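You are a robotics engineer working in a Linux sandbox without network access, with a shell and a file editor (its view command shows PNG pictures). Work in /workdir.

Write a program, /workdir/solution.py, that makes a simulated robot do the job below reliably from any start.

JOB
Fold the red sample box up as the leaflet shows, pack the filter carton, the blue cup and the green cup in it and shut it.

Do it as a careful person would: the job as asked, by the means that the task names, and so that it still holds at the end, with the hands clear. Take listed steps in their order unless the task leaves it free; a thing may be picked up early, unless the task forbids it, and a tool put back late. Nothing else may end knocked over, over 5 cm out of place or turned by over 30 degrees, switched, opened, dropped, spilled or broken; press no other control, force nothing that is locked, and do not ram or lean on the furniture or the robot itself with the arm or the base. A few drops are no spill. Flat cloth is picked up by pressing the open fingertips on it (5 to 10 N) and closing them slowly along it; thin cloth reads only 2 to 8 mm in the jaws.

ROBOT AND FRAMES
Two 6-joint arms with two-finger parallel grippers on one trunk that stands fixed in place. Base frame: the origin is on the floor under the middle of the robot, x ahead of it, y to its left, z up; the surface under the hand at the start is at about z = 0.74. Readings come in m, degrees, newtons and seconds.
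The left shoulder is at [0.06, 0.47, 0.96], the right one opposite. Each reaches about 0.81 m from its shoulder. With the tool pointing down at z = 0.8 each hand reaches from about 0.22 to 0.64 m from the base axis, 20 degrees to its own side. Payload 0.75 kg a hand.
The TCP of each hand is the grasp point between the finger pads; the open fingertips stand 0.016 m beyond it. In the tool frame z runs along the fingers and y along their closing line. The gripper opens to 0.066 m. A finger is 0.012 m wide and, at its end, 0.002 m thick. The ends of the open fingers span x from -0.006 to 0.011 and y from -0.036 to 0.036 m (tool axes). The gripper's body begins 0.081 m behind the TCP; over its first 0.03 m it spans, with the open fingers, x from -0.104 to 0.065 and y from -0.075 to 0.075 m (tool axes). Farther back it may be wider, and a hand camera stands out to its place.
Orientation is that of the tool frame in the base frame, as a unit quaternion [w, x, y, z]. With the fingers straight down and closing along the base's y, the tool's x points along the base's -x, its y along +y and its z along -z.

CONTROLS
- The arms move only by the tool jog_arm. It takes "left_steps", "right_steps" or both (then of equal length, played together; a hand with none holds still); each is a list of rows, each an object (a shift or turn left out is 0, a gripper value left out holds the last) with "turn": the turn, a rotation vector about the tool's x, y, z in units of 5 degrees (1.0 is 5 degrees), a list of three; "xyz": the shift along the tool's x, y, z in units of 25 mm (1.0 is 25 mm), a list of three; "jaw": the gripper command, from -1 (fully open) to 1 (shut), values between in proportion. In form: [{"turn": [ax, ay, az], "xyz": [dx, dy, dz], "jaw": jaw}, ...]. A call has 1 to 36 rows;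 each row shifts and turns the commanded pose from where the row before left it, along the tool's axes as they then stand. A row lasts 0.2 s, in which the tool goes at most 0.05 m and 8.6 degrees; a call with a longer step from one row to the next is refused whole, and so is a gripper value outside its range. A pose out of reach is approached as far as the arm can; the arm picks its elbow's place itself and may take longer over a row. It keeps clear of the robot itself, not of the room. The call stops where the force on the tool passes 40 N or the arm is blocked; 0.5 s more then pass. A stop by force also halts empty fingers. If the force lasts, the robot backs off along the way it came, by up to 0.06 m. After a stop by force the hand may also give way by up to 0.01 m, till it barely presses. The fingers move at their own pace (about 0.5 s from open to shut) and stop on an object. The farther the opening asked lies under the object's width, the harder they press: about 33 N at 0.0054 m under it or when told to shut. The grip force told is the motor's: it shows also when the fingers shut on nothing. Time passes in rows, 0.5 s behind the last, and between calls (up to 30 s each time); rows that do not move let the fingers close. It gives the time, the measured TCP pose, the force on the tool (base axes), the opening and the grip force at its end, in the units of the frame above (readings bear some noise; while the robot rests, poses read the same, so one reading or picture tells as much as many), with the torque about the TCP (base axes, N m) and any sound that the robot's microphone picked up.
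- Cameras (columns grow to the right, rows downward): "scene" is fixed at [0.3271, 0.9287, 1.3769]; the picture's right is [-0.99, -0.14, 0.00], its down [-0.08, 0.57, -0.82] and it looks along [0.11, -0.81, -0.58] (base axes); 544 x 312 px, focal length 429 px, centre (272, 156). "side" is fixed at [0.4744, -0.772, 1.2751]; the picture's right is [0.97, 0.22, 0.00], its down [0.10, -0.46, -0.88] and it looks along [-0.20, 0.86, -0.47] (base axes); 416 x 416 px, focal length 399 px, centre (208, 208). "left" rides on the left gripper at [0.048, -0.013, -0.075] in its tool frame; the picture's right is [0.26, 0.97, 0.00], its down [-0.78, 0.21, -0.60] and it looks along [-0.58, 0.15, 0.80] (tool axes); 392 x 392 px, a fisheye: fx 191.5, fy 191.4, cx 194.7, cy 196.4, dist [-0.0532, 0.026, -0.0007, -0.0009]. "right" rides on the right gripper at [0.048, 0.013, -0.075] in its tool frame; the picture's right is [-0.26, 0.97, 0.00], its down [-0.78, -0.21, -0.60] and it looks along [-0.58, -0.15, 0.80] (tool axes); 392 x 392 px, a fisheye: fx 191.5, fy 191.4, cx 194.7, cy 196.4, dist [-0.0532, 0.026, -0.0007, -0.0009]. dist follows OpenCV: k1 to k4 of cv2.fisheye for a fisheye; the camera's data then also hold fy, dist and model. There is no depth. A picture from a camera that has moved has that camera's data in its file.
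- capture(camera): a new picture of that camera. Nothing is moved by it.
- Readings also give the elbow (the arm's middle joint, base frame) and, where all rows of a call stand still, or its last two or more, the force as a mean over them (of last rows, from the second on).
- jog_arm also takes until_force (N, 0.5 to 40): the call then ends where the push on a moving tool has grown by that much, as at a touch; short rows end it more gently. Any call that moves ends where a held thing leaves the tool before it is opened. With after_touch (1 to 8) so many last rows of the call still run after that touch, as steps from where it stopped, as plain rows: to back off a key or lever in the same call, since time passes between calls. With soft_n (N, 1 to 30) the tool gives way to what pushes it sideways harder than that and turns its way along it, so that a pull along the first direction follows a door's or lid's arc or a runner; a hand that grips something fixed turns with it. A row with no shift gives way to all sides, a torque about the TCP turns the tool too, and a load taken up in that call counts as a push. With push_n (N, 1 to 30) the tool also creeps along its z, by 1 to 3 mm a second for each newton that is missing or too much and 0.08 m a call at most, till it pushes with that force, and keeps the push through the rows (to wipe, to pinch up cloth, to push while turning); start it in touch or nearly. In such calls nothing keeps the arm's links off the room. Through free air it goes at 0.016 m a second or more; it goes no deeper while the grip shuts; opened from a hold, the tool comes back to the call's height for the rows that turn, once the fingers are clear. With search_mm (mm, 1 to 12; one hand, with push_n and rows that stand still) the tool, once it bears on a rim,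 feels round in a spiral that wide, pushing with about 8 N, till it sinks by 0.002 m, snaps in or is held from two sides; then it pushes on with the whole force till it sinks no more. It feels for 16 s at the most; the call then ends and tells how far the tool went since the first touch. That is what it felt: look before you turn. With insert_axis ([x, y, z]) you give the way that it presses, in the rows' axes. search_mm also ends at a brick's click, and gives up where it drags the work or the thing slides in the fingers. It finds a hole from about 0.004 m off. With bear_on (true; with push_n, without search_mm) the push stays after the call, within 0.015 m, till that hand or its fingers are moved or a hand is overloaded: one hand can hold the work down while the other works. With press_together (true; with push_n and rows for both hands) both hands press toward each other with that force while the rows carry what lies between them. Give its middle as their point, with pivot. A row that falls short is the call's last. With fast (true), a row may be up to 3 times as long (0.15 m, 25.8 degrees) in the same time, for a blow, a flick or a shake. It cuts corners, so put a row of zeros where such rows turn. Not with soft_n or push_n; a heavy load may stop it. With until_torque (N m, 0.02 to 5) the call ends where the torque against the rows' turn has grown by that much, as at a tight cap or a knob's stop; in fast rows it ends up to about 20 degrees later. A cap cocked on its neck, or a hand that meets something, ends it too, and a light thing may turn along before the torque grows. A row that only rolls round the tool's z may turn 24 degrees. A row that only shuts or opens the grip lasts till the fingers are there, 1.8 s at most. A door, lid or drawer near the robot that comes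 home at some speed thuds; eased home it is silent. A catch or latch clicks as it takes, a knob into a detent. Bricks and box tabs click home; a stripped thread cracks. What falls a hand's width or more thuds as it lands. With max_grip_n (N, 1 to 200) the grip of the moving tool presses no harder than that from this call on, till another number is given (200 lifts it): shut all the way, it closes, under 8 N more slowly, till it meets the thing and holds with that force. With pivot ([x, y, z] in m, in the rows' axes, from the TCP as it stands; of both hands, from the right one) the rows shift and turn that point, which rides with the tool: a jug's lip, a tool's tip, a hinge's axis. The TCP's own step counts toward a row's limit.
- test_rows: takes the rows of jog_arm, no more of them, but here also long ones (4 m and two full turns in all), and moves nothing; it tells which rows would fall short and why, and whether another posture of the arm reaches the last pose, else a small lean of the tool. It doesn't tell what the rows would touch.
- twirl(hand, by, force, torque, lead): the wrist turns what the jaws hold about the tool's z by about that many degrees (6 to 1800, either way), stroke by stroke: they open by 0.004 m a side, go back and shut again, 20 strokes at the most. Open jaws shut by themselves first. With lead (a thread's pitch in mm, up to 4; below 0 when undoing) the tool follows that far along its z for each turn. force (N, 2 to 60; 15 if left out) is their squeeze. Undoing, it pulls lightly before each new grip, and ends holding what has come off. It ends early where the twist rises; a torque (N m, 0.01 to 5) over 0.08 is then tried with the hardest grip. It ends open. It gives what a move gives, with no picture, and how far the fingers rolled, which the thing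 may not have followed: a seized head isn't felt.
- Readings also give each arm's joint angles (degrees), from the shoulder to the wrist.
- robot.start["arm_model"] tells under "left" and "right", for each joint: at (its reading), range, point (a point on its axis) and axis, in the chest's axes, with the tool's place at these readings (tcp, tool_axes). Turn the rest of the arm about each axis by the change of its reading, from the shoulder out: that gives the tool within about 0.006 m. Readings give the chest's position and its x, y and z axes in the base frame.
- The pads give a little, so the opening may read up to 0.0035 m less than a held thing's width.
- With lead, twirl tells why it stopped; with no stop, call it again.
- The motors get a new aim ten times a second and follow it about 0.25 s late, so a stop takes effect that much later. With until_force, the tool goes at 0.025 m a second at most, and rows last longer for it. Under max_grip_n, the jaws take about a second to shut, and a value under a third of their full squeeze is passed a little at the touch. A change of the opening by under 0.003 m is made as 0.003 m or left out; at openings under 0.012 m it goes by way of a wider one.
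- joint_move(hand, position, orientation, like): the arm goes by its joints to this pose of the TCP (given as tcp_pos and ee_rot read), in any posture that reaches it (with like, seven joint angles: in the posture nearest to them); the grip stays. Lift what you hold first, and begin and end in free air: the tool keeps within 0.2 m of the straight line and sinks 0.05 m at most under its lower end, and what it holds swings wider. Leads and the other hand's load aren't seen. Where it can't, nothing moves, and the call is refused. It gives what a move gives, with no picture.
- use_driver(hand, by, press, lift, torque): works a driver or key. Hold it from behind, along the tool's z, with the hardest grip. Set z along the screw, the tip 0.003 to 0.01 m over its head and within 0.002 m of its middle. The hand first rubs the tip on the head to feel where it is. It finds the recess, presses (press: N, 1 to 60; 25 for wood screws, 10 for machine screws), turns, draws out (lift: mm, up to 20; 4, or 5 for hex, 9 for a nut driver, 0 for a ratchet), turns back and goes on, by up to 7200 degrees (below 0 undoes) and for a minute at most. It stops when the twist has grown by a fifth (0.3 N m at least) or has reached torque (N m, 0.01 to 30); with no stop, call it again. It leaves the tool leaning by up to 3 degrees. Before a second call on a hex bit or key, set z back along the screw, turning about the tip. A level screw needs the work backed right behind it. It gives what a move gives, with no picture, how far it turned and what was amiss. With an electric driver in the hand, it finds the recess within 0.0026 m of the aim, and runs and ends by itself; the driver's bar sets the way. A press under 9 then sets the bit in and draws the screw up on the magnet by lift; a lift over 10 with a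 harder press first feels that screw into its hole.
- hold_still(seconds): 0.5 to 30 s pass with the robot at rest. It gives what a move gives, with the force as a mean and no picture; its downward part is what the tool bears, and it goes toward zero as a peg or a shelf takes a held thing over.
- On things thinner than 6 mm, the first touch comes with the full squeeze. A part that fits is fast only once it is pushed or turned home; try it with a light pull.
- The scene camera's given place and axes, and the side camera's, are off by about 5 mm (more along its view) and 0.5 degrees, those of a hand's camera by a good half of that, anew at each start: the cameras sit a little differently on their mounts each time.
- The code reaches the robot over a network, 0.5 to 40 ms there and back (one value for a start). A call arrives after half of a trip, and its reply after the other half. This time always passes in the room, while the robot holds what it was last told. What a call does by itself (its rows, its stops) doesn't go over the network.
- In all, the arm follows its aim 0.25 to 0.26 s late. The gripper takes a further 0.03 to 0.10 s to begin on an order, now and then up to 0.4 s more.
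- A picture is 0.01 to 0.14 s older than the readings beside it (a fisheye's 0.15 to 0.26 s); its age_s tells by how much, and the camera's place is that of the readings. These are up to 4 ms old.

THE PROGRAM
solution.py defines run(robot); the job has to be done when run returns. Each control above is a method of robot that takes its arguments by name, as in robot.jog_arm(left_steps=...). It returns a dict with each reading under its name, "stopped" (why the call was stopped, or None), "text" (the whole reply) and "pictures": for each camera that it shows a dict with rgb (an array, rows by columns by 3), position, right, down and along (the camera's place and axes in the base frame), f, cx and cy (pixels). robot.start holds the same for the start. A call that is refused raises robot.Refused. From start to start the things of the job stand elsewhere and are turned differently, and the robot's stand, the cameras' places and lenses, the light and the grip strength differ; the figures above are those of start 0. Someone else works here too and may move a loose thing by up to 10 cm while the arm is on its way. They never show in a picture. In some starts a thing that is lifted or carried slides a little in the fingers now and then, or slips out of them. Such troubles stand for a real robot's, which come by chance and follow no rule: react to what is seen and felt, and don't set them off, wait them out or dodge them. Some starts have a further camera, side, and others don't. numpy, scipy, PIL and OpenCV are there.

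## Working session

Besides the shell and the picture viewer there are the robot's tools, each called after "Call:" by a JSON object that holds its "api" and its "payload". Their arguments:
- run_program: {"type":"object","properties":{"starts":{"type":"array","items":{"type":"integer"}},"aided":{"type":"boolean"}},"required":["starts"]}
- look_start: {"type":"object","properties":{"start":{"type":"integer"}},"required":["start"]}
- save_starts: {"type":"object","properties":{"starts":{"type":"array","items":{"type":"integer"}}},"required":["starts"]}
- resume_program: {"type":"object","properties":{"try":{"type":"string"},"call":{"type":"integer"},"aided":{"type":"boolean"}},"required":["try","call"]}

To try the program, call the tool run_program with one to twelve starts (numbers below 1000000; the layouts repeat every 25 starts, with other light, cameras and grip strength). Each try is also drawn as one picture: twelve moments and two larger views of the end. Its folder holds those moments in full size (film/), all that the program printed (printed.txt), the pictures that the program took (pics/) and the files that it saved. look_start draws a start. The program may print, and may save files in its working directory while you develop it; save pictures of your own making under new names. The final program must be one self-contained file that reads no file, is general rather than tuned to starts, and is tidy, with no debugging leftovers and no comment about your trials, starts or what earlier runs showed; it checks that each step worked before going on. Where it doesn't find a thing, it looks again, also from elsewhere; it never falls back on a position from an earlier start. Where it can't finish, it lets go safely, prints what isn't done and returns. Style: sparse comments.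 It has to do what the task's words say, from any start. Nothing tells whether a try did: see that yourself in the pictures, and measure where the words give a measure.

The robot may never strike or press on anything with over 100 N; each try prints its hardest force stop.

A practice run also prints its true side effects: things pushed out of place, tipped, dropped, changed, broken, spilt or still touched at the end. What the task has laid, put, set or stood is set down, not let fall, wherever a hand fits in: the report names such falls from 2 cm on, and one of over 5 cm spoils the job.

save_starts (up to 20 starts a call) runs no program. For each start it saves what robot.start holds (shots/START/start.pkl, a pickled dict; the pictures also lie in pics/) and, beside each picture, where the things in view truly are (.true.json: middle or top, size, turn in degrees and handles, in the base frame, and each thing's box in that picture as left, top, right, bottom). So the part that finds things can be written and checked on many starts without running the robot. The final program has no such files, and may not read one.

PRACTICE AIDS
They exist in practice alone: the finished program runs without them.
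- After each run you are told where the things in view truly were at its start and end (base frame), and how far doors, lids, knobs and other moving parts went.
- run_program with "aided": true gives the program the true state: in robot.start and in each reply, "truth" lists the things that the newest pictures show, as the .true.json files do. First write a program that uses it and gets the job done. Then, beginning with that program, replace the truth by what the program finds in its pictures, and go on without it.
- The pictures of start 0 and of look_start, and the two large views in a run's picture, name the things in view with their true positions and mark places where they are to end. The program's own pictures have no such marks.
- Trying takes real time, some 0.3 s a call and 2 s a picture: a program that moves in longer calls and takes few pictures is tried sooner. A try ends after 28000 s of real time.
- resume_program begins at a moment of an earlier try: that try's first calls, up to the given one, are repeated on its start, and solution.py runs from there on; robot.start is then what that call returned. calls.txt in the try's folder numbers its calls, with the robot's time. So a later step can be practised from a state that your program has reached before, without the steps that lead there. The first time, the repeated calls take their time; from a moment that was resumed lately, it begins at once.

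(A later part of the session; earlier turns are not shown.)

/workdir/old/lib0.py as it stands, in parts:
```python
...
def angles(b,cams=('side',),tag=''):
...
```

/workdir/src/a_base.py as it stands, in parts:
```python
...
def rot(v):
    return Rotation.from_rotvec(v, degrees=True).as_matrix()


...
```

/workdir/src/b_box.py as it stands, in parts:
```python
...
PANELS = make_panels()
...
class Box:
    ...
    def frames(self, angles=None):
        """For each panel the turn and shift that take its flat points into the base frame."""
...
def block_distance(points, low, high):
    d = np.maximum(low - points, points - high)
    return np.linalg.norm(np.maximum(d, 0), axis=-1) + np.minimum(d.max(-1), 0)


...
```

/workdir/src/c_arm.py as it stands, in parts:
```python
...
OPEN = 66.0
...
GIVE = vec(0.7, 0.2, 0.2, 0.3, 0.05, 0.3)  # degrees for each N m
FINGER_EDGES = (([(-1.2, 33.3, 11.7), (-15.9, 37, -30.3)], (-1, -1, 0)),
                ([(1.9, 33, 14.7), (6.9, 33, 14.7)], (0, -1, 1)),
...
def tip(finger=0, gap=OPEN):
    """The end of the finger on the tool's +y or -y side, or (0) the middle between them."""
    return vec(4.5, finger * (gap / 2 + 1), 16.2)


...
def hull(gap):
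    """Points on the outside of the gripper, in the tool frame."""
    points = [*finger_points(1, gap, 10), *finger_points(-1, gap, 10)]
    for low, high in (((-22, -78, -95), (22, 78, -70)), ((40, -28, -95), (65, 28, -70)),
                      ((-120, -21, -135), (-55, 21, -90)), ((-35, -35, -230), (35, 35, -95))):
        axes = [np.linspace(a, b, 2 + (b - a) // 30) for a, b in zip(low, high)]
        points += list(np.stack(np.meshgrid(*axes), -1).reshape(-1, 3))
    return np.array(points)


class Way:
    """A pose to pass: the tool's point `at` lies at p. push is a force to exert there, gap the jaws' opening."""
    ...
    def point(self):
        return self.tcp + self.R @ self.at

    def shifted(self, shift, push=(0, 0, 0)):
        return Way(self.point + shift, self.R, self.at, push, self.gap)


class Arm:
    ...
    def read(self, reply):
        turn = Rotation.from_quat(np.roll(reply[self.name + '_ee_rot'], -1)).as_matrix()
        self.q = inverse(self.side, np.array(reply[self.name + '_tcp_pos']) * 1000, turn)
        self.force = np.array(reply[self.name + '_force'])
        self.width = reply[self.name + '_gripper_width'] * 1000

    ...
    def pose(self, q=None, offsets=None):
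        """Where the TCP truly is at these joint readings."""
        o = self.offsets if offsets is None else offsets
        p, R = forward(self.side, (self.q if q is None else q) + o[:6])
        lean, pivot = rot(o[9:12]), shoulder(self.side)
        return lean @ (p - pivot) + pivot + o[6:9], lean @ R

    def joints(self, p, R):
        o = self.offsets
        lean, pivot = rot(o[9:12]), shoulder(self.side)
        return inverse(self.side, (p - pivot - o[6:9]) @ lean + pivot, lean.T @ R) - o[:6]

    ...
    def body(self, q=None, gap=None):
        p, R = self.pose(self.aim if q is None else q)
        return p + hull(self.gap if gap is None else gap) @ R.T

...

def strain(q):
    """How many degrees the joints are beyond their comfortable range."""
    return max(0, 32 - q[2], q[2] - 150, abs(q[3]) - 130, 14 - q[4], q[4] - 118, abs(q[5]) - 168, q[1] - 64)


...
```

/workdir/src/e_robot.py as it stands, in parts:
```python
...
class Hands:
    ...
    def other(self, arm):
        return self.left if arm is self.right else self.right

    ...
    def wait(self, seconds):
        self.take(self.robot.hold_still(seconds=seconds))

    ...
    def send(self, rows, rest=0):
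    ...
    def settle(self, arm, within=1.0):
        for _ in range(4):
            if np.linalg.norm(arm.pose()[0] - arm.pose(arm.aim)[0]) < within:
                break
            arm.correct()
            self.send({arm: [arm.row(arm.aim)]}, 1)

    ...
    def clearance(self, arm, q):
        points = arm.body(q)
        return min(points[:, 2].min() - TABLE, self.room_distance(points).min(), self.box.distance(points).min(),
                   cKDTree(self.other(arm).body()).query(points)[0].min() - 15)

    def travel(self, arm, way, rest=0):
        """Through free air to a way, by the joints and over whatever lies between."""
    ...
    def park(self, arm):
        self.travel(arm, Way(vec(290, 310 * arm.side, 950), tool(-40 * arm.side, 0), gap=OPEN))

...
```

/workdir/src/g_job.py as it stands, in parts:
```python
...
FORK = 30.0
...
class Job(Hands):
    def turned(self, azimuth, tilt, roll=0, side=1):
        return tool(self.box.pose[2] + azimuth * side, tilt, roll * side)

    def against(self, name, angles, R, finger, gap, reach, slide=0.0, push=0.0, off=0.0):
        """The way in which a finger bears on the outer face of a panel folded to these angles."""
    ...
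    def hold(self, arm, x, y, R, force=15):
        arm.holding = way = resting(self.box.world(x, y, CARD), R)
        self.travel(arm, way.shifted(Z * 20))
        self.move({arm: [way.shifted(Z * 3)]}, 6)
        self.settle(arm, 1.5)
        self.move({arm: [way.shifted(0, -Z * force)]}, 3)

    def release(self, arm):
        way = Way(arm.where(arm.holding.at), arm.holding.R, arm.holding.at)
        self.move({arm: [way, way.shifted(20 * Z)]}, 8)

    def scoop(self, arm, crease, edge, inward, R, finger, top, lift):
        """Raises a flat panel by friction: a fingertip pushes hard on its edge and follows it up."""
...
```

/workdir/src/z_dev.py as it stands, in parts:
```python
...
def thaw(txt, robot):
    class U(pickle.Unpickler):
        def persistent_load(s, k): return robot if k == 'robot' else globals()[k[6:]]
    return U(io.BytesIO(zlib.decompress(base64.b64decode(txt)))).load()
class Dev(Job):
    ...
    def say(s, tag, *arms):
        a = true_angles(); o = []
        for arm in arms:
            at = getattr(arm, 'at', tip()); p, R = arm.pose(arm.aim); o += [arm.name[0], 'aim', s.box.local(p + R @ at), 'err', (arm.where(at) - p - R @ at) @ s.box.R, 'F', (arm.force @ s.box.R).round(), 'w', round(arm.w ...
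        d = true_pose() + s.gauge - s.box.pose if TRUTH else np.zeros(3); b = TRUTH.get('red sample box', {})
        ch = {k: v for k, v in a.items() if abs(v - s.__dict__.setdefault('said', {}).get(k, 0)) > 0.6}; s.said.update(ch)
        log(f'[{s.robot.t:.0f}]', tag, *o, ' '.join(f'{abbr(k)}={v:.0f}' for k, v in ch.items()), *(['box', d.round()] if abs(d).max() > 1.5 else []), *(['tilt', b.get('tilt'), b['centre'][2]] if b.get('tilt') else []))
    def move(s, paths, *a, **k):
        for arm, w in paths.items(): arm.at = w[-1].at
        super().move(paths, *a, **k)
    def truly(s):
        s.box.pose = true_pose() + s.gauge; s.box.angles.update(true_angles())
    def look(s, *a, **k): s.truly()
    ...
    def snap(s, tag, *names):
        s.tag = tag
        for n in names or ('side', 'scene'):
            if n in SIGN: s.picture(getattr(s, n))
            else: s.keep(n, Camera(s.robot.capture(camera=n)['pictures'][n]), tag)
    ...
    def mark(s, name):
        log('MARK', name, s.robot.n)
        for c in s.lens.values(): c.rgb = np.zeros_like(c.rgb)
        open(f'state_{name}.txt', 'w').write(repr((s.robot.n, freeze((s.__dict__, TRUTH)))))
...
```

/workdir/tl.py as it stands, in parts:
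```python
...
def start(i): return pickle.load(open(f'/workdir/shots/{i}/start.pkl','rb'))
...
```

```bash
cd /workdir && ./L
```

```text
[69] hold r aim [0.0, -30.0, 5.3] err [1.3, -0.7, 0.1] F [-1.0, -3.0, 22.0] w 0.0 
[78] edge l aim [-0.0, 143.0, 0.3] err [0.1, 5.9, 0.5] F [-13.0, 19.0, 18.0] w 31.0 
[80] push l aim [0.0, 142.0, 0.3] err [-1.8, -1.9, 1.0] F [-7.0, 19.0, 3.0] w 31.3 r aim [-1.1, -30.9, 5.3] err [1.5, -0.6, 0.1] F [-0.0, -8.0, 23.0] w 0.0 
[83] lifted l aim [0.0, 133.5, 29.7] err [-1.8, -1.7, -0.4] F [1.0, 9.0, -7.0] w 31.0 sL=35
[84] 45 l aim [0.0, 126.1, 31.6] err [-1.0, 3.6, -0.5] F [-12.0, 19.0, 6.0] w 31.3 sL=38
[85] 60 l aim [0.0, 114.5, 35.4] err [5.0, 8.3, 0.9] F [-12.0, 23.0, 11.0] w 31.7 sL=46 box [4.0, -3.0, -1.0]
[86] 75 l aim [0.0, 104.0, 39.5] err [5.1, -1.6, 9.3] F [-5.0, 14.0, 13.0] w 30.2 sL=74 box [4.0, -3.0, -2.0]
[88] 90 l aim [0.0, 93.6, 41.5] err [4.5, -5.5, 9.4] F [-5.0, 10.0, 9.0] w 29.9 sL=92 box [4.0, -3.0, -2.0]
[89] 105 l aim [0.0, 83.1, 40.7] err [4.4, -6.4, 8.7] F [-4.0, 8.0, 8.0] w 29.5 sL=106 box [4.0, -3.0, -2.0]
[90] 120 l aim [0.0, 73.1, 37.2] err [4.0, -5.3, 8.9] F [-4.0, 11.0, 12.0] w 29.2 sL=117 box [4.0, -3.0, -2.0]
[91] 130 l aim [-0.0, 67.0, 33.4] err [4.4, -1.5, 11.3] F [-11.0, 23.0, 18.0] w 29.2 sL=120 box [4.0, -3.0, -2.0]
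[92] 140 l aim [0.0, 61.7, 28.6] err [9.9, -1.2, 14.5] F [-13.0, 25.0, 21.0] w 29.2 sL=124 box [8.0, -5.0, -3.0]
[102] held l aim [0.0, 61.7, 28.6] err [10.7, -2.5, 14.0] F [-5.0, 18.0, 20.0] w 28.8 r aim [-1.1, -30.9, 5.3] err [8.7, -6.3, -0.0] F [-6.0, -9.0, 20.0] w 0.0 sL=125 box [9.0, -5.0, -3.0]
[104] back l aim [0.0, 108.5, 39.1] err [10.7, 5.0, 3.9] F [11.0, -9.0, -0.0] w 29.9 sL=58 box [9.0, -5.0, -3.0]
[121] hold l aim [-0.0, 30.0, 5.3] err [1.7, -2.3, 0.1] F [-6.0, 8.0, 18.0] w 0.0 sL=59 box [2.0, -2.0, 0.0]
[128] edge r aim [0.0, -143.0, 0.3] err [0.7, -4.8, 0.9] F [-14.0, -12.0, 14.0] w 30.2 
[130] push r aim [-0.0, -142.0, 0.3] err [-0.9, 1.6, 1.0] F [-6.0, -16.0, 7.0] w 31.7 l aim [-1.9, 32.1, 5.3] err [2.0, -2.3, -0.1] F [-3.0, 11.0, 19.0] w 0.0 
[133] lifted r aim [0.0, -133.5, 29.7] err [-0.3, 1.6, -0.1] F [1.0, -11.0, -6.0] w 31.3 sR=35
[134] 45 r aim [0.0, -126.1, 31.6] err [0.3, -3.5, 1.1] F [-13.0, -13.0, 4.0] w 31.0 sR=40
[136] 60 r aim [0.0, -114.5, 35.4] err [5.8, -8.7, 2.7] F [-13.0, -18.0, 8.0] w 31.3 sR=48 box [3.0, 1.0, 2.0]
[137] 75 r aim [0.0, -104.0, 39.5] err [6.6, -5.2, 7.4] F [-9.0, -15.0, 16.0] w 30.6 sR=68 box [3.0, 1.0, 2.0]
[138] 90 r aim [0.0, -93.6, 41.5] err [5.8, 4.5, 9.5] F [-5.0, -8.0, 10.0] w 29.9 sR=92 box [3.0, 1.0, 2.0]
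[139] 105 r aim [0.0, -83.1, 40.7] err [5.4, 4.5, 8.9] F [-3.0, -8.0, 8.0] w 29.5 sR=105 box [3.0, 1.0, 2.0]
[140] 120 r aim [0.0, -73.1, 37.2] err [5.1, 3.1, 9.7] F [-8.0, -12.0, 12.0] w 29.5 sR=116 box [3.0, 1.0, 2.0]
[141] 130 r aim [0.0, -67.0, 33.4] err [7.0, -0.6, 12.0] F [-14.0, -20.0, 18.0] w 29.2 sR=119 box [4.0, 2.0, 2.0]
[142] 140 r aim [0.0, -61.7, 28.6] err [10.6, -2.6, 15.7] F [-15.0, -23.0, 24.0] w 28.8 sR=121 box [7.0, 3.0, 3.0]
[152] held r aim [0.0, -61.7, 28.6] err [12.7, -1.1, 15.4] F [-8.0, -16.0, 22.0] w 29.2 l aim [-1.9, 32.1, 5.3] err [9.3, 1.7, -0.2] F [-4.0, 7.0, 18.0] w 0.0 sR=122 box [8.0, 4.0, 3.0]
[154] back r aim [0.0, -108.5, 39.1] err [-1.1, 1.4, -0.9] F [12.0, 8.0, -6.0] w 29.9 sR=72 box [8.0, 3.0, 3.0]
[157] done 
MARK sides 89
END 89 157.4 real 58
```

```bash
cd /workdir && cat >> src/g_job.py <<'EOF'
        self.move({arm: [ways[-1].shifted(0), ways[-1].shifted(-22 * inward)],
                   other: [other.holding.shifted(0, -15 * Z)] * 2}, 5)
        self.move({arm: [start.shifted(4 * Z - 7 * inward)]}, 8)
        self.say('off', arm)
EOF
cat > x3.py <<'EOF'
class Test(Dev):
    def side(s, arm):
        sd, box = arm.side, s.box; name = ('side', sd); other = s.other(arm)
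        s.hold(other, 0, -30*sd, s.turned(65, 25, 0, sd)); s.say('hold', other)
        R = s.turned(-90, 20, -90, sd)
        s.scoop(arm, name, (0, 142*sd), -Y*sd, R, sd, 45, 5)
        for a, r in ((20, 44), (35, 42), (60, 40), (75, 40), (90, 40), (105, 40), (120, 40), (130, 40), (140, 40)):
            s.move({arm:[s.against(name, {name: a}, R, sd, FORK, r, push=5)]}, 5); s.say(a, arm)
        s.snap('over'); s.wait(10); s.say('held', arm, other)
        s.move({arm:[s.against(name, {name: b}, R, sd, FORK, 40, off=o) for b,o in ((120,0),(100,0),(80,8))]}, 8); s.say('back', arm)
        s.move({arm:[s.against(name, {name: 80}, R, sd, FORK, 70, off=10)]}); s.release(other); s.truly()
    def test(s, stage):
        s.side(s.left); s.park(s.right); s.side(s.right); s.say('done'); s.snap('done'); s.mark('sides')
EOF
./mk x3.py 017 cal
```

```text
runs/017_start2 MARK cal 29
```

Call:
{"api": "resume_program", "payload": {"try": "017_start2", "call": 29, "aided": true}}

```text
start 2: the program ran to its end; ended at 166 s after 63 calls; force stops 0; side effects: none; picture: runs/020_start2/film.png
truly, at the start (base frame, m): red sample box middle [0.388, -0.023, 0.741], turned -85.0 degrees; filter carton middle [0.5, 0.246, 0.755], turned 0.0 degrees; red sample box inside top [0.39, -0.023, 0.743], turned -85.0 degrees; blue cup middle [0.348, -0.228, 0.756], turned -110.0 degrees; green cup middle [0.498, -0.216, 0.754], turned 70.0 degrees; red sample box right side middle [0.399, -0.139, 0.741], turned to 0.0 degrees (shut 90.0, open 0.0); red sample box left side middle [0.378, 0.093, 0.741], turned to 0.0 degrees (shut 90.0, open 0.0); red sample box right back ear middle [0.486, -0.131, 0.741], turned to 0.0 degrees (shut 90.0, open 0.0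); red sample box left front ear middle [0.289, 0.085, 0.741], turned to -0.0 degrees (shut 90.0, open 0.0); red sample box right front ear middle [0.309, -0.146, 0.741], turned to -0.0 degrees (shut 90.0, open 0.0); red sample box front wall middle [0.3, -0.031, 0.741], turned to -0.0 degrees (shut 90.0, open 0.0); red sample box left back ear middle [0.466, 0.1, 0.741], turned to 0.0 degrees (shut 90.0, open 0.0); red sample box wall top middle [0.272, -0.033, 0.741], turned to -0.0 degrees (shut 90.0, open 0.0); red sample box right lid wing middle [0.572, -0.112, 0.741], turned to 0.0 degrees (shut 90.0, open 0.0); red sample box inner wall middle [0.245, -0.035, 0.741], turned to -0.0 degrees (shut 90.0, open 0.0); red sample box back wall middle [0.477, -0.015, 0.741], turned to -0.0 degrees (shut 90.0, open 0.0)
truly, at the end (base frame, m): red sample box middle [0.393, -0.023, 0.741], turned -85.0 degrees; filter carton middle [0.5, 0.246, 0.755], turned 0.0 degrees; red sample box inside top [0.395, -0.023, 0.743], turned -85.0 degrees; blue cup middle [0.348, -0.228, 0.756], turned -110.0 degrees; green cup middle [0.498, -0.216, 0.754], turned 70.0 degrees; red sample box right side middle [0.402, -0.119, 0.766], turned to 78.0 degrees (shut 90.0, open 0.0); red sample box left side middle [0.385, 0.073, 0.766], turned to 79.5 degrees (shut 90.0, open 0.0); red sample box front wall middle [0.305, -0.03, 0.742], turned to 0.0 degrees (shut 90.0, open 0.0); red sample box back wall middle [0.482, -0.015, 0.742], turned to 0.0 degrees (shut 90.0, open 0.0); red sample box right back ear middle [0.489, -0.111, 0.765], turned to 0.1 degrees (shut 90.0, open 0.0); red sample box left back ear middle [0.473, 0.081, 0.766], turned to -0.5 degrees (shut 90.0, open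 0.0); red sample box right front ear middle [0.312, -0.127, 0.765], turned to 0.0 degrees (shut 90.0, open 0.0); red sample box left front ear middle [0.295, 0.065, 0.766], turned to -0.6 degrees (shut 90.0, open 0.0); red sample box wall top middle [0.277, -0.033, 0.742], turned to -0.0 degrees (shut 90.0, open 0.0); red sample box inner wall middle [0.25, -0.035, 0.742], turned to -0.0 degrees (shut 90.0, open 0.0); red sample box lid middle [0.565, -0.008, 0.742], turned to -0.0 degrees (shut 90.0, open 0.0)
truly, parts that move: red sample box right side turns from 90 (shut) to 0 (open) degrees: 0 at the start, 0 to 132.2 on the way, 78 at the end; red sample box left side turns from 90 (shut) to 0 (open) degrees: 0 at the start, 0 to 134.5 on the way, 79.5 at the end; red sample box right back ear turns from 90 (shut) to 0 (open) degrees: 0 at the start, 0 to 0.1 on the way, 0.1 at the end; red sample box left front ear turns from 90 (shut) to 0 (open) degrees: -0 at the start, -0.6 to -0 on the way, -0.6 at the end; red sample box right front ear turns from 90 (shut) to 0 (open) degrees: -0 at the start, -0 to -0 on the way, 0 at the end; red sample box front wall turns from 90 (shut) to 0 (open) degrees: -0 at the start, -0 to -0 on the way, 0 at the end; red sample box left back ear turns from 90 (shut) to 0 (open) degrees: 0 at the start, -0.6 to 0 on the way, -0.5 at the end; red sample box wall top turns from 90 (shut) to 0 (open) degrees: -0 at the start, -0 to -0 on the way, -0 at the end
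```

```bash
cd /workdir && ./L
```

```text
[69] hold r aim [0.0, -30.0, 5.3] err [1.3, -0.7, 0.1] F [-1.0, -3.0, 22.0] w 0.0 
[78] edge l aim [-0.0, 143.0, 0.3] err [0.1, 5.9, 0.5] F [-13.0, 19.0, 18.0] w 31.0 
[80] push l aim [0.0, 142.0, 0.3] err [-1.8, -1.9, 0.9] F [-7.0, 19.0, 3.0] w 31.3 r aim [-1.1, -30.9, 5.3] err [1.5, -0.6, 0.1] F [-0.0, -8.0, 24.0] w 0.0 
[84] lifted l aim [0.0, 127.9, 36.6] err [-1.9, -1.0, -1.3] F [0.0, 9.0, -4.0] w 31.0 sL=44
[88] off l aim [0.0, 149.0, 4.3] err [-1.8, 2.7, -2.9] F [-6.0, 8.0, 4.0] w 29.9 sL=15
[89] 20 l aim [0.0, 135.4, 8.8] err [-0.2, 0.2, 1.5] F [-9.0, 12.0, 5.0] w 30.6 sL=21
[90] 35 l aim [-0.0, 129.4, 20.2] err [0.1, 0.4, 0.6] F [-0.0, 4.0, -9.0] w 30.6 sL=35
[91] 60 l aim [0.0, 114.0, 34.5] err [0.3, 0.6, 1.1] F [0.0, 3.0, -9.0] w 30.2 sL=61
[92] 75 l aim [0.0, 104.0, 39.5] err [0.1, 0.8, 0.1] F [-7.0, 14.0, 3.0] w 30.6 sL=74
[94] 90 l aim [0.0, 93.6, 41.5] err [0.1, 0.8, -0.0] F [-7.0, 14.0, 2.0] w 30.2 sL=89
[95] 105 l aim [0.0, 83.1, 40.7] err [0.1, 0.7, -0.1] F [-6.0, 13.0, 5.0] w 30.2 sL=104
[96] 120 l aim [0.0, 73.1, 37.2] err [-0.1, 0.8, -0.8] F [-6.0, 13.0, 4.0] w 30.2 sL=120
[97] 130 l aim [-0.0, 67.0, 33.4] err [2.9, 5.0, -0.2] F [-10.0, 20.0, 8.0] w 30.2 sL=125
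[98] 140 l aim [0.0, 61.7, 28.6] err [7.1, 8.8, -2.5] F [-5.0, 18.0, 6.0] w 29.9 sL=134
[108] held l aim [0.0, 61.7, 28.6] err [7.4, 8.4, -2.9] F [-2.0, 15.0, 7.0] w 29.9 r aim [-1.1, -30.9, 5.3] err [2.9, -0.9, 0.1] F [-6.0, -7.0, 22.0] w 0.0 
[110] back l aim [0.0, 108.5, 39.1] err [-2.2, 0.4, -1.6] F [9.0, -11.0, -7.0] w 29.9 sL=80
[124] hold l aim [-0.0, 30.0, 5.3] err [0.4, 0.0, -0.1] F [-2.0, 3.0, 19.0] w 0.0 
[131] edge r aim [0.0, -143.0, 0.3] err [-1.4, -7.0, 0.8] F [-17.0, -13.0, 15.0] w 30.2 
[132] push r aim [0.0, -142.0, 0.3] err [-2.6, 2.2, 1.1] F [-8.0, -16.0, 4.0] w 31.3 l aim [-0.8, 32.1, 5.3] err [0.6, -0.2, -0.2] F [-3.0, 10.0, 19.0] w 0.0 
[137] lifted r aim [-0.0, -127.9, 36.6] err [-1.8, 2.9, 0.6] F [3.0, -8.0, -5.0] w 31.0 sR=47
[140] off r aim [0.0, -149.0, 4.3] err [-1.6, -4.5, -2.0] F [-8.0, -5.0, 6.0] w 29.9 sR=15
[142] 20 r aim [-0.0, -135.4, 8.8] err [2.3, -1.7, 1.7] F [-10.0, -8.0, 2.0] w 30.2 sR=18
[143] 35 r aim [0.0, -129.4, 20.2] err [2.4, -2.5, 1.6] F [-1.0, -4.0, -8.0] w 30.6 sR=33
[144] 60 r aim [0.0, -114.0, 34.5] err [2.8, -3.8, 1.4] F [1.0, -4.0, -8.0] w 30.6 sR=57
[145] 75 r aim [0.0, -104.0, 39.5] err [2.9, -3.5, 1.9] F [-10.0, -11.0, 4.0] w 30.6 sR=71
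[146] 90 r aim [0.0, -93.6, 41.5] err [2.7, -1.8, 0.8] F [-10.0, -11.0, 3.0] w 30.2 sR=87
[148] 105 r aim [-0.0, -83.1, 40.7] err [2.6, -2.6, 1.1] F [-8.0, -11.0, 3.0] w 30.2 sR=101
[149] 120 r aim [0.0, -73.1, 37.2] err [1.6, -2.3, 0.2] F [-8.0, -11.0, 5.0] w 30.2 sR=118
[150] 130 r aim [0.0, -67.0, 33.4] err [3.4, -7.0, 0.5] F [-11.0, -14.0, 10.0] w 30.2 sR=122
[151] 140 r aim [0.0, -61.7, 28.6] err [7.4, -10.9, -1.9] F [-5.0, -12.0, 8.0] w 29.9 sR=131
[161] held r aim [0.0, -61.7, 28.6] err [7.6, -10.2, -2.5] F [-4.0, -10.0, 6.0] w 29.9 l aim [-0.8, 32.1, 5.3] err [2.0, -0.8, -0.1] F [-3.0, 8.0, 20.0] w 0.0 sR=132
[163] back r aim [0.0, -108.5, 39.1] err [-1.2, -2.8, -1.1] F [13.0, 9.0, -6.0] w 29.9 sR=78
[166] done 
MARK sides 92
END 92 166.1 real 58
```

```bash
cd /workdir && W=150 ./L . 014 | tail -8; W=150 ./L . 013 | tail -4; python3 show.py side,scene -c 3 -s 520 -p 0 0 40 200
```

```text
146 l aim [0.0, 61.1, 24.8] is [5.1, 63.0, 26.1] F [-8.6, 11.2, 9.3] w 0.0 {'lbe': -4.7, 'lfe': -4.7, 'ls': 137.7} [0.392, -0.024, 0.741] 
wait ({'lbe': -12.1, 'lfe': -12.1, 'ls': 140.4}, [0.392, -0.024, 0.741])
    rest ({'lbe': -0.7, 'lfe': -0.6, 'ls': 83.6}, [0.392, -0.024, 0.741])
146 l aim [0.0, 61.1, 24.8] is [4.5, 62.6, 26.8] F [-9.0, 11.9, 7.8] w 0.0 {'lbe': -2.8, 'lfe': -2.8, 'ls': 136.4} [0.392, -0.024, 0.741] 
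    rest ({'lbe': -0.9, 'lfe': -0.9, 'ls': 83.6}, [0.392, -0.024, 0.741])
wait ({'lbe': -0.9, 'lfe': -0.9, 'ls': 83.6}, [0.393, -0.024, 0.741])
60 l aim [-0.0, 106.9, 38.6] is [1.4, 100.2, 47.8] F [6.2, -4.3, 2.4] w 0.0 {'lbe': -0.9, 'lfe': -0.9, 'ls': 73.5} [0.393, -0.024, 0.741] 
    rest ({'lbe': -0.9, 'lfe': -0.9, 'ls': 114.5}, [0.393, -0.024, 0.741])
press l aim [0.0, 53.8, -5.9] is [-1.7, 53.6, -0.6] F [-13.4, 17.4, 27.0] w 0.0 {'lbe': -2.2, 'lfe': -2.2, 'ls': 77.8, 'rs': 0.3} [0.402, -0.062, 0.74
back l aim [-0.0, 112.4, 33.2] is [-2.2, 112.2, 32.6] F [9.2, -7.5, -7.0] w 0.0 {'lbe': -2.1, 'lfe': -2.2, 'ls': 77.5, 'rs': 0.3} [0.402, -0.062, 0.74
wait ({'lbe': -2.1, 'lfe': -2.1, 'ls': 77.5}, [0.402, -0.062, 0.741])
MARK side 72
```

View /workdir/v/a.png

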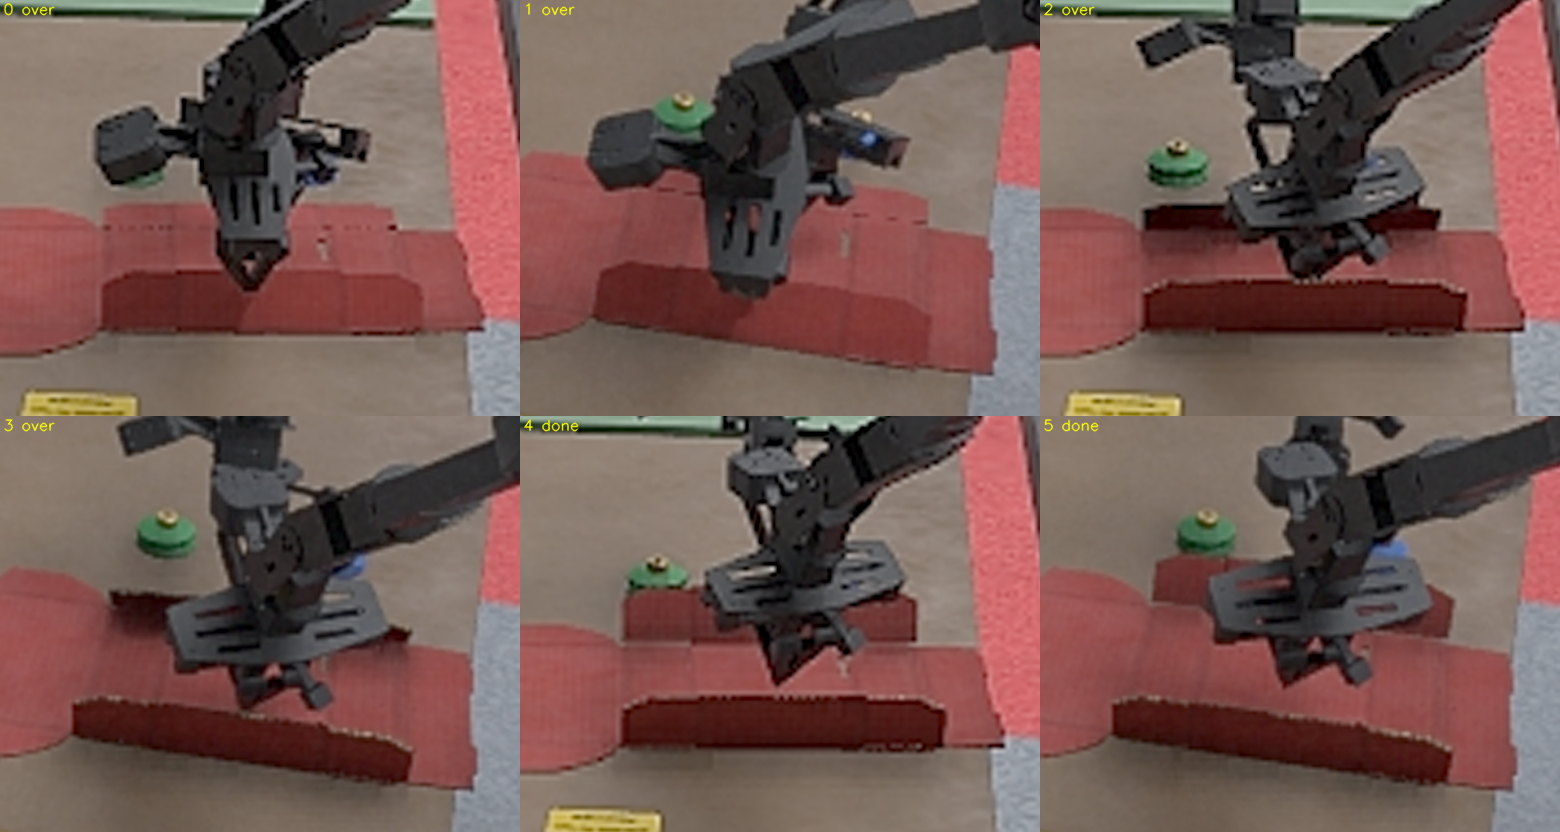

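```bash
cd /workdir
cat >> src/g_job.py <<'EOF'

    def pinching(self, name, angles, reach, slide, end, flip, gap):
        """The way in which the jaws straddle a panel, pointing along its crease from one end."""
        turn, way = self.box.frames(angles)[name][0], PANELS[name][2]
        x, z = turn @ way * flip, turn @ abs(np.cross(way, Z)) * -end
        return Way(self.box.point(name, reach, slide * end, 0, angles), np.c_[x, np.cross(z, x), z], tip(0, 0), gap=gap)

    def grip(self, arms, gap):
        for arm in arms:
            arm.gap = gap
        self.send({arm: [{'jaw': float(1 - 2 * gap / OPEN)}] for arm in arms}, 2)
EOF
cat > x4.py <<'EOF'
class Test(Dev):
    def ears(s, kinds):
        s.look()
        def at(arm, a, gap, slide=3): 
            name = (kinds[arm.side < 0], arm.side)
            return s.pinching(name, {name: a}, 38, slide, arm.side, -1, gap)
        for arm in s.arms: s.travel(arm, at(arm, 0, FORK, 40))
        s.snap('pre', 'left', 'right')
        s.move({arm: [at(arm, 0, FORK)] for arm in s.arms}, 8)
        for arm in s.arms: s.settle(arm)
        s.say('in', *s.arms); s.grip(s.arms, 0); s.say('shut', *s.arms)
        for a in (20, 60, 100, 130, 145):
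            s.move({arm: [at(arm, b, 0) for b in ((a-20, a) if a < 130 else (a-15, a))] for arm in s.arms}); s.say(a, *s.arms)
        s.snap('over', 'side', 'left'); s.wait(10)
        s.move({arm: [at(arm, b, 0) for b in (120, 100, 82)] for arm in s.arms}); s.say('back', *s.arms)
        s.grip(s.arms, 20)
        s.move({arm: [at(arm, 82, 20, 45)] for arm in s.arms}); s.say('out'); s.truly()
    def test(s, stage):
        for arm in s.arms: s.park(arm)
        s.ears(('front ear', 'back ear')); s.ears(('back ear', 'front ear'))
        for arm in s.arms: s.park(arm)
        s.snap('done', 'side', 'left'); s.mark('ears')
EOF
./mk x4.py 020 sides
```

```text
runs/020_start2 MARK sides 92
```

Call:
{"api": "resume_program", "payload": {"try": "020_start2", "call": 92, "aided": true}}

```text
start 2: the program ran to its end; ended at 198 s after 18 calls; force stops 0; side effects: sample box right back ear is still touched; sample box left front ear is still touched; picture: runs/021_start2/film.png
truly, at the start (base frame, m): red sample box middle [0.388, -0.023, 0.741], turned -85.0 degrees; filter carton middle [0.5, 0.246, 0.755], turned 0.0 degrees; red sample box inside top [0.39, -0.023, 0.743], turned -85.0 degrees; blue cup middle [0.348, -0.228, 0.756], turned -110.0 degrees; green cup middle [0.498, -0.216, 0.754], turned 70.0 degrees; red sample box right side middle [0.399, -0.139, 0.741], turned to 0.0 degrees (shut 90.0, open 0.0); red sample box left side middle [0.378, 0.093, 0.741], turned to 0.0 degrees (shut 90.0, open 0.0); red sample box right back ear middle [0.486, -0.131, 0.741], turned to 0.0 degrees (shut 90.0, open 0.0); red sample box left front ear middle [0.289, 0.085, 0.741], turned to -0.0 degrees (shut 90.0, open 0.0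); red sample box right front ear middle [0.309, -0.146, 0.741], turned to -0.0 degrees (shut 90.0, open 0.0); red sample box front wall middle [0.3, -0.031, 0.741], turned to -0.0 degrees (shut 90.0, open 0.0); red sample box left back ear middle [0.466, 0.1, 0.741], turned to 0.0 degrees (shut 90.0, open 0.0); red sample box wall top middle [0.272, -0.033, 0.741], turned to -0.0 degrees (shut 90.0, open 0.0); red sample box right lid wing middle [0.572, -0.112, 0.741], turned to 0.0 degrees (shut 90.0, open 0.0); red sample box inner wall middle [0.245, -0.035, 0.741], turned to -0.0 degrees (shut 90.0, open 0.0); red sample box back wall middle [0.477, -0.015, 0.741], turned to -0.0 degrees (shut 90.0, open 0.0)
truly, at the end (base frame, m): red sample box middle [0.371, -0.036, 0.742], turned -76.0 degrees; filter carton middle [0.5, 0.246, 0.755], turned 0.0 degrees; red sample box inside top [0.372, -0.036, 0.743], turned -76.0 degrees; blue cup middle [0.348, -0.228, 0.756], turned -110.0 degrees; green cup middle [0.498, -0.216, 0.754], turned 70.0 degrees; red sample box left front ear middle [0.301, 0.017, 0.772], turned to 101.8 degrees (shut 90.0, open 0.0); red sample box right back ear middle [0.44, -0.092, 0.771], turned to 105.4 degrees (shut 90.0, open 0.0); red sample box right side middle [0.394, -0.13, 0.766], turned to 76.9 degrees (shut 90.0, open 0.0); red sample box left side middle [0.348, 0.057, 0.766], turned to 79.0 degrees (shut 90.0, open 0.0); red sample box front wall middle [0.285, -0.058, 0.742], turned to 0.0 degrees (shut 90.0, open 0.0); red sample box back wall middle [0.457, -0.015, 0.742], turned to 0.1 degrees (shut 90.0, open 0.0); red sample box wall top middle [0.258, -0.064, 0.742], turned to -0.0 degrees (shut 90.0, open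 0.0); red sample box inner wall middle [0.231, -0.071, 0.742], turned to -0.0 degrees (shut 90.0, open 0.0); red sample box right lid wing middle [0.566, -0.096, 0.742], turned to 0.2 degrees (shut 90.0, open 0.0); red sample box right front ear middle [0.307, -0.152, 0.766], turned to 0.0 degrees (shut 90.0, open 0.0); red sample box lid middle [0.538, 0.005, 0.742], turned to 0.0 degrees (shut 90.0, open 0.0)
truly, parts that move: red sample box right side turns from 90 (shut) to 0 (open) degrees: 0 at the start, 0 to 132.2 on the way, 76.9 at the end; red sample box left side turns from 90 (shut) to 0 (open) degrees: 0 at the start, 0 to 134.5 on the way, 79 at the end; red sample box right back ear turns from 90 (shut) to 0 (open) degrees: 0 at the start, -0.1 to 105.4 on the way, 105.4 at the end; red sample box left front ear turns from 90 (shut) to 0 (open) degrees: -0 at the start, -0.6 to 101.8 on the way, 101.8 at the end; red sample box right front ear turns from 90 (shut) to 0 (open) degrees: -0 at the start, -0 to -0 on the way, 0 at the end; red sample box front wall turns from 90 (shut) to 0 (open) degrees: -0 at the start, -0 to -0 on the way, 0 at the end; red sample box left back ear turns from 90 (shut) to 0 (open) degrees: 0 at the start, -0.6 to 0 on the way, -0.5 at the end; red sample box wall top turns from 90 (shut) to 0 (open) degrees: -0 at the start, -0 to -0 on the way, -0 at the end
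```

```bash
cd /workdir && W=250 ./L;  python3 show.py side,left,right -c 4 -s 392 -p 0 0 60 200
```

```text
[188] in l aim [-98.8, 96.4, 29.8] err [-0.9, 0.5, -0.4] F [0.0, -1.0, 4.0] w 29.9 r aim [98.8, -97.2, 29.7] err [0.2, -0.3, -0.5] F [-14.0, -10.0, 2.0] w 29.9 
[190] shut l aim [-98.8, 96.4, 29.8] err [-0.9, 0.5, -0.5] F [1.0, -1.0, 5.0] w 1.8 r aim [98.8, -97.2, 29.7] err [0.1, 0.7, -0.3] F [-16.0, -10.0, 3.0] w 1.8 
[191] 20 l aim [-96.5, 83.7, 32.2] err [-2.1, -1.3, 0.1] F [-5.0, 10.0, 2.0] w 1.8 r aim [96.5, -84.5, 32.4] err [0.6, -0.9, -0.0] F [-17.0, -10.0, 2.0] w 1.8 beR=19 feL=19
[194] 60 l aim [-79.8, 64.1, 35.8] err [-1.9, -0.1, -0.1] F [-5.0, 9.0, 4.0] w 1.8 r aim [79.8, -65.0, 36.5] err [-0.4, -0.0, -0.3] F [19.0, 14.0, -4.0] w 1.8 beR=60 feL=59
[196] 100 l aim [-54.2, 59.7, 36.6] err [-1.7, -0.9, -0.0] F [-2.0, 5.0, 4.0] w 1.8 r aim [54.2, -60.6, 37.5] err [-0.4, 0.5, -0.3] F [15.0, 12.0, -4.0] w 1.8 beR=100 feL=99
STOP stopped in row 8 (right hand): the arm was blocked (hand on the other arm); the commanded pose is now the measured one
File "solution.py", line 866, in test File "solution.py", line 859, in ears File "solution.py", line 817, in move File "solution.py", line 580, in move File "solution.py", line 563, in send
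END 110 198.4 real 18
```

View /workdir/v/a.png

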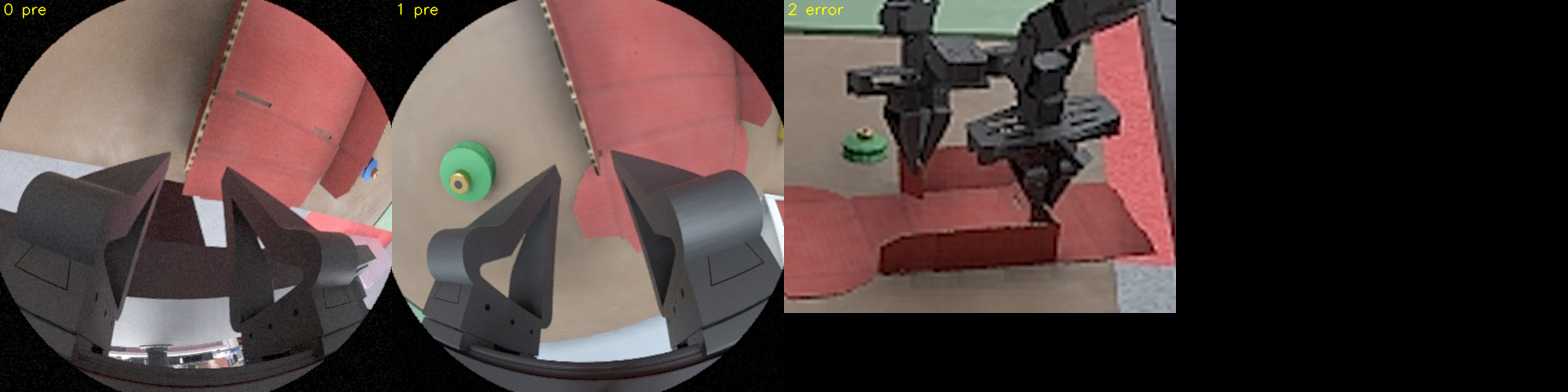

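```bash
cd /workdir && cat > off.py <<'EOF'
"""offline: load a marked state without a robot"""
import glob,sys,os
os.chdir('/tmp')
for f in sorted(glob.glob('/workdir/src/[a-z]_*.py')): exec(compile(open(f).read(),f,'exec'))
def state(run,mark):
    d=sorted(glob.glob(f'/workdir/runs/{run}*'))[-1]; st=eval(open(f'{d}/state_{mark}.txt').read())
    job=Dev.__new__(Dev); dd,T=thaw(st[1],None); job.__dict__.update(dd); TRUTH.update(T); return job
np.set_printoptions(precision=1,suppress=True,linewidth=200)
EOF
cat > t13.py <<'EOF'
exec(open('/workdir/off.py').read())
s=state('020','sides'); s.truly()
for a in (60,90,100,105,110,120,130,145):
    B=[]
    for arm,k in zip(s.arms,('front ear','back ear')):
        w=s.pinching((k,arm.side),{(k,arm.side):a},38,3,arm.side,-1,0); q=arm.joints(w.tcp,w.R); B.append(arm.body(q,0)); 
    d,i=cKDTree(B[0]).query(B[1]); j=d.argmin(); print(a,round(d.min()),hull(0)[i[j]],hull(0)[j],q)
EOF
python3 t13.py
```

```text
60 66 [-22.  78. -70.] [-22.  78. -70.] [ 40.9  51.5  60.6   7.4  61.5 -26.3]
90 29 [-120.   21.  -90.] [-22.  78. -95.] [ 42.7  48.4  66.6   7.5  58.4 -55. ]
100 30 [-120.   21.  -90.] [-35.  35. -95.] [ 43.1  47.1  69.1   7.6  57.1 -64.9]
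105 9 [ -98.3   21.  -135. ] [ -98.3   21.  -135. ] [ 43.2  46.5  70.4   7.6  56.5 -69.9]
110 6 [ -98.3    0.  -135. ] [ -98.3   21.  -135. ] [ 43.4  45.8  71.7   7.7  55.8 -74.9]
120 3 [ -98.3  -21.  -135. ] [ -98.3    0.  -135. ] [ 43.6  44.6  74.3   7.9  54.4 -85. ]
130 19 [-98.3 -21.  -90. ] [-76.7 -21.  -90. ] [ 43.6  43.3  76.9   8.1  53.  -95.3]
145 30 [-22. -78. -95.] [-120.  -21.  -90.] [  43.4   41.6   80.6    8.4   51.1 -111.1]
```

```bash
cd /workdir && python3 - <<'EOF'
p='src/c_arm.py'; t=open(p).read()
t=t.replace("""    for low, high in (((-22, -78, -95), (22, 78, -70)), ((40, -28, -95), (65, 28, -70)),
                      ((-120, -21, -135), (-55, 21, -90)), ((-35, -35, -230), (35, 35, -95))):
""","""    for low, high in BLOCKS:
""")
t=t.replace("FINGER_EDGES = ","""BLOCKS = np.array([((-22, -78, -95), (22, 78, -70)), ((40, -28, -95), (65, 28, -70)),
                   ((-120, -21, -135), (-35, 21, -90)), ((-35, -35, -230), (35, 35, -95))])
FINGER_EDGES = """)
t=t.replace("""def strain(q):""","""def apart(a, b):
    \"\"\"The room between two grippers, each given as TCP, axes and opening.\"\"\"
    room = np.inf
    for (p, R, gap), (other, turn, opening) in ((a, b), (b, a)):
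        points = (other + hull(opening) @ turn.T - p) @ R
        jaws = [((-w, -gap / 2 - d, low), (w, gap / 2 + d, high)) for w, d, low, high in ((28, 28, -70, -20), (17, 17, -20, 16))]
        room = min(room, *(block_distance(points, *np.array(block)).min() for block in [*BLOCKS, *jaws]))
    return room


def strain(q):""")
open(p,'w').write(t)
p='src/e_robot.py'; t=open(p).read()
t=t.replace("""        points = arm.body(q)
        return""","""        points, other = arm.body(q), self.other(arm)
        return""")
t=t.replace("cKDTree(self.other(arm).body()).query(points)[0].min() - 15)","apart((*arm.pose(q), arm.gap), (*other.pose(other.aim), other.gap)))")
open(p,'w').write(t)
EOF
cat > t13.py <<'EOF'
exec(open('/workdir/off.py').read())
s=state('020','sides'); s.truly()
def w(arm,k,a): w=s.pinching((k,arm.side),{(k,arm.side):a},38,3,arm.side,-1,0); return w.tcp,w.R,0
for b in (0,40,60,70,80):
    print(b,[round(apart(w(s.left,'front ear',a),w(s.right,'back ear',b))) for a in (0,60,80,90,100,110,120,130,145)])
EOF
python3 t13.py
```

```text
0 [172, 121, 107, 94, 77, 69, 53, 53, 54]
40 [134, 81, 76, 67, 41, 25, 20, 21, 27]
60 [121, 66, 62, 50, 29, 10, 7, 8, 42]
70 [112, 60, 66, 45, 21, 7, 7, 21, 14]
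80 [107, 62, 63, 36, 13, 13, 15, 4, -11]
```

```bash
cd /workdir && cat > t13.py <<'EOF'
exec(open('/workdir/off.py').read())
s=state('020','sides'); s.truly()
def w(arm,k,a): w=s.pinching((k,arm.side),{(k,arm.side):a},38,3,arm.side,-1,0); return w.tcp,w.R,0
for k,e in (('front ear',1),('back ear',-1)):
  for x in (0,25,40):
    for roll in (90,-90):
        for pitch in (0,20):
            R=s.turned(-90,12,roll*e,-1); R=rot(s.box.R@Y*pitch*e)@R
            h=Way(s.box.point(('side',-1),28,x*e),R,tip(0,0))
            print(k,x,roll,pitch,'D405 dir',(-R[:,0]@s.box.R).round(1),min(round(apart(w(s.left,k,a),(h.tcp,h.R,0))) for a in range(0,146,10)),s.right.joints(h.tcp,h.R))
EOF
python3 t13.py
```

```text
front ear 0 90 0 D405 dir [-1.  0.  0.] 10 [  43.3   36.2   92.6    9.8   44.7 -148.1]
front ear 0 90 20 D405 dir [-0.9  0.   0.3] 18 [  38.5   47.2   73.5   18.1   71.3 -151. ]
front ear 0 -90 0 D405 dir [1. 0. 0.] 10 [42.7 37.3 90.5  9.6 45.9 31.5]
front ear 0 -90 20 D405 dir [ 0.9  0.  -0.3] 22 [38.  48.8 70.9 17.9 72.4 29. ]
front ear 25 90 0 D405 dir [-1.  0.  0.] 13 [  41.5   39.3   86.6    9.4   47.9 -149.1]
front ear 25 90 20 D405 dir [-0.9  0.   0.3] 28 [  37.1   51.3   65.2   17.3   75.7 -150.6]
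front ear 25 -90 0 D405 dir [1. 0. 0.] 14 [40.9 40.5 84.3  9.2 49.2 30.6]
front ear 25 -90 20 D405 dir [ 0.9  0.  -0.3] 34 [36.6 53.1 62.2 17.1 77.  29.4]
front ear 40 90 0 D405 dir [-1.  0.  0.] 17 [  40.5   41.3   82.7    9.1   50.  -149.6]
front ear 40 90 20 D405 dir [-0.9  0.   0.3] 36 [  36.3   54.1   59.6   16.9   78.6 -150.3]
front ear 40 -90 0 D405 dir [1. 0. 0.] 20 [39.9 42.5 80.3  9.  51.3 30.1]
front ear 40 -90 20 D405 dir [ 0.9  0.  -0.3] 41 [35.9 56.1 56.1 16.7 80.  29.9]
back ear 0 90 0 D405 dir [1. 0. 0.] 10 [42.7 37.3 90.5  9.6 45.9 31.5]
back ear 0 90 20 D405 dir [0.9 0.  0.3] 18 [ 48.7  31.  106.  -15.7  20.7  54.6]
back ear 0 -90 0 D405 dir [-1.  0.  0.] 10 [  43.3   36.2   92.6    9.8   44.7 -148.1]
back ear 0 -90 20 D405 dir [-0.9  0.  -0.3] 22 [  49.5   30.6  107.6  -17.3   19.6 -123.1]
back ear 25 90 0 D405 dir [1. 0. 0.] 13 [44.6 34.4 96.2 10.  42.8 32.6]
back ear 25 90 20 D405 dir [0.9 0.  0.3] 28 [ 51.2  28.7 110.5 -19.9  18.9  61. ]
back ear 25 -90 0 D405 dir [-1.  0.  0.] 14 [  45.3   33.4   98.2   10.2   41.7 -147. ]
back ear 25 -90 20 D405 dir [-0.9  0.  -0.3] 34 [  52.1   28.4  112.   -21.9   17.9 -116.2]
back ear 40 90 0 D405 dir [1. 0. 0.] 17 [45.8 32.8 99.4 10.3 41.  33.4]
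back ear 40 90 20 D405 dir [0.9 0.  0.3] 36 [ 52.8  27.4 113.1 -22.8  17.9  65.3]
back ear 40 -90 0 D405 dir [-1.  0.  0.] 20 [  46.6   31.8  101.3   10.4   40.  -146.1]
back ear 40 -90 20 D405 dir [-0.9  0.  -0.3] 41 [  53.7   27.2  114.5  -25.1   17.  -111.5]
```

```bash
cd /workdir && cat >> src/g_job.py <<'EOF'

    def clamp(self, arm, target):
        """Takes a panel between the jaws; target gives the way for the box as last seen."""
        way = target()
        way.gap = FORK
        self.travel(arm, way.shifted(-40 * way.R[:, 2]))
        self.look(arm)
        way = target()
        self.move({arm: [way.shifted(-32 * way.R[:, 2]), way]}, 8)
        self.settle(arm)
        self.grip([arm], 0)

    def unclamp(self, arm):
        self.grip([arm], 20)
        p, R = arm.pose(arm.aim)
        self.move({arm: [Way(p - 40 * R[:, 2], R)]})

    def twist(self, arm, name, reach, slide, end, flip):
        def at(angle):
            return self.pinching(name, {name: angle}, reach, slide, end, flip, None)
        self.clamp(arm, lambda: at(self.box.angles[name]))
        self.say('shut', arm)
        self.move({arm: [at(a) for a in range(10, 146, 15)]})
        self.say('over', arm, self.other(arm))
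        self.wait(10)
        self.move({arm: [at(a) for a in range(130, 80, -15)]})
        self.unclamp(arm)
        self.say('out', arm)

    def fold_ear(self, arm, kind):
        other, far = self.other(arm), 1 if kind == 'front ear' else -1

        def wall():
            name = ('side', other.side)
            R = rot(self.box.R @ Y * 10 * far) @ self.turned(-90, 90 - self.box.angles[name], -90, other.side)
            return Way(self.box.point(name, 28, 38 * far), R, tip(0, 0))
        self.clamp(other, wall)
        self.twist(arm, (kind, arm.side), 38, 3, arm.side, -1)
        self.unclamp(other)
EOF
cat > x4.py <<'EOF'
class Test(Dev):
    def test(s, stage):
        s.park(s.left)
        for arm, kind in ((s.right, 'front ear'), (s.left, 'back ear'), (s.right, 'back ear'), (s.left, 'front ear')):
            s.fold_ear(arm, kind); s.truly()
        for arm in s.arms: s.park(arm)
        s.snap('done', 'side', 'left'); s.mark('ears')
EOF
./mk x4.py 020 sides
```

```text
runs/020_start2 MARK sides 92
```

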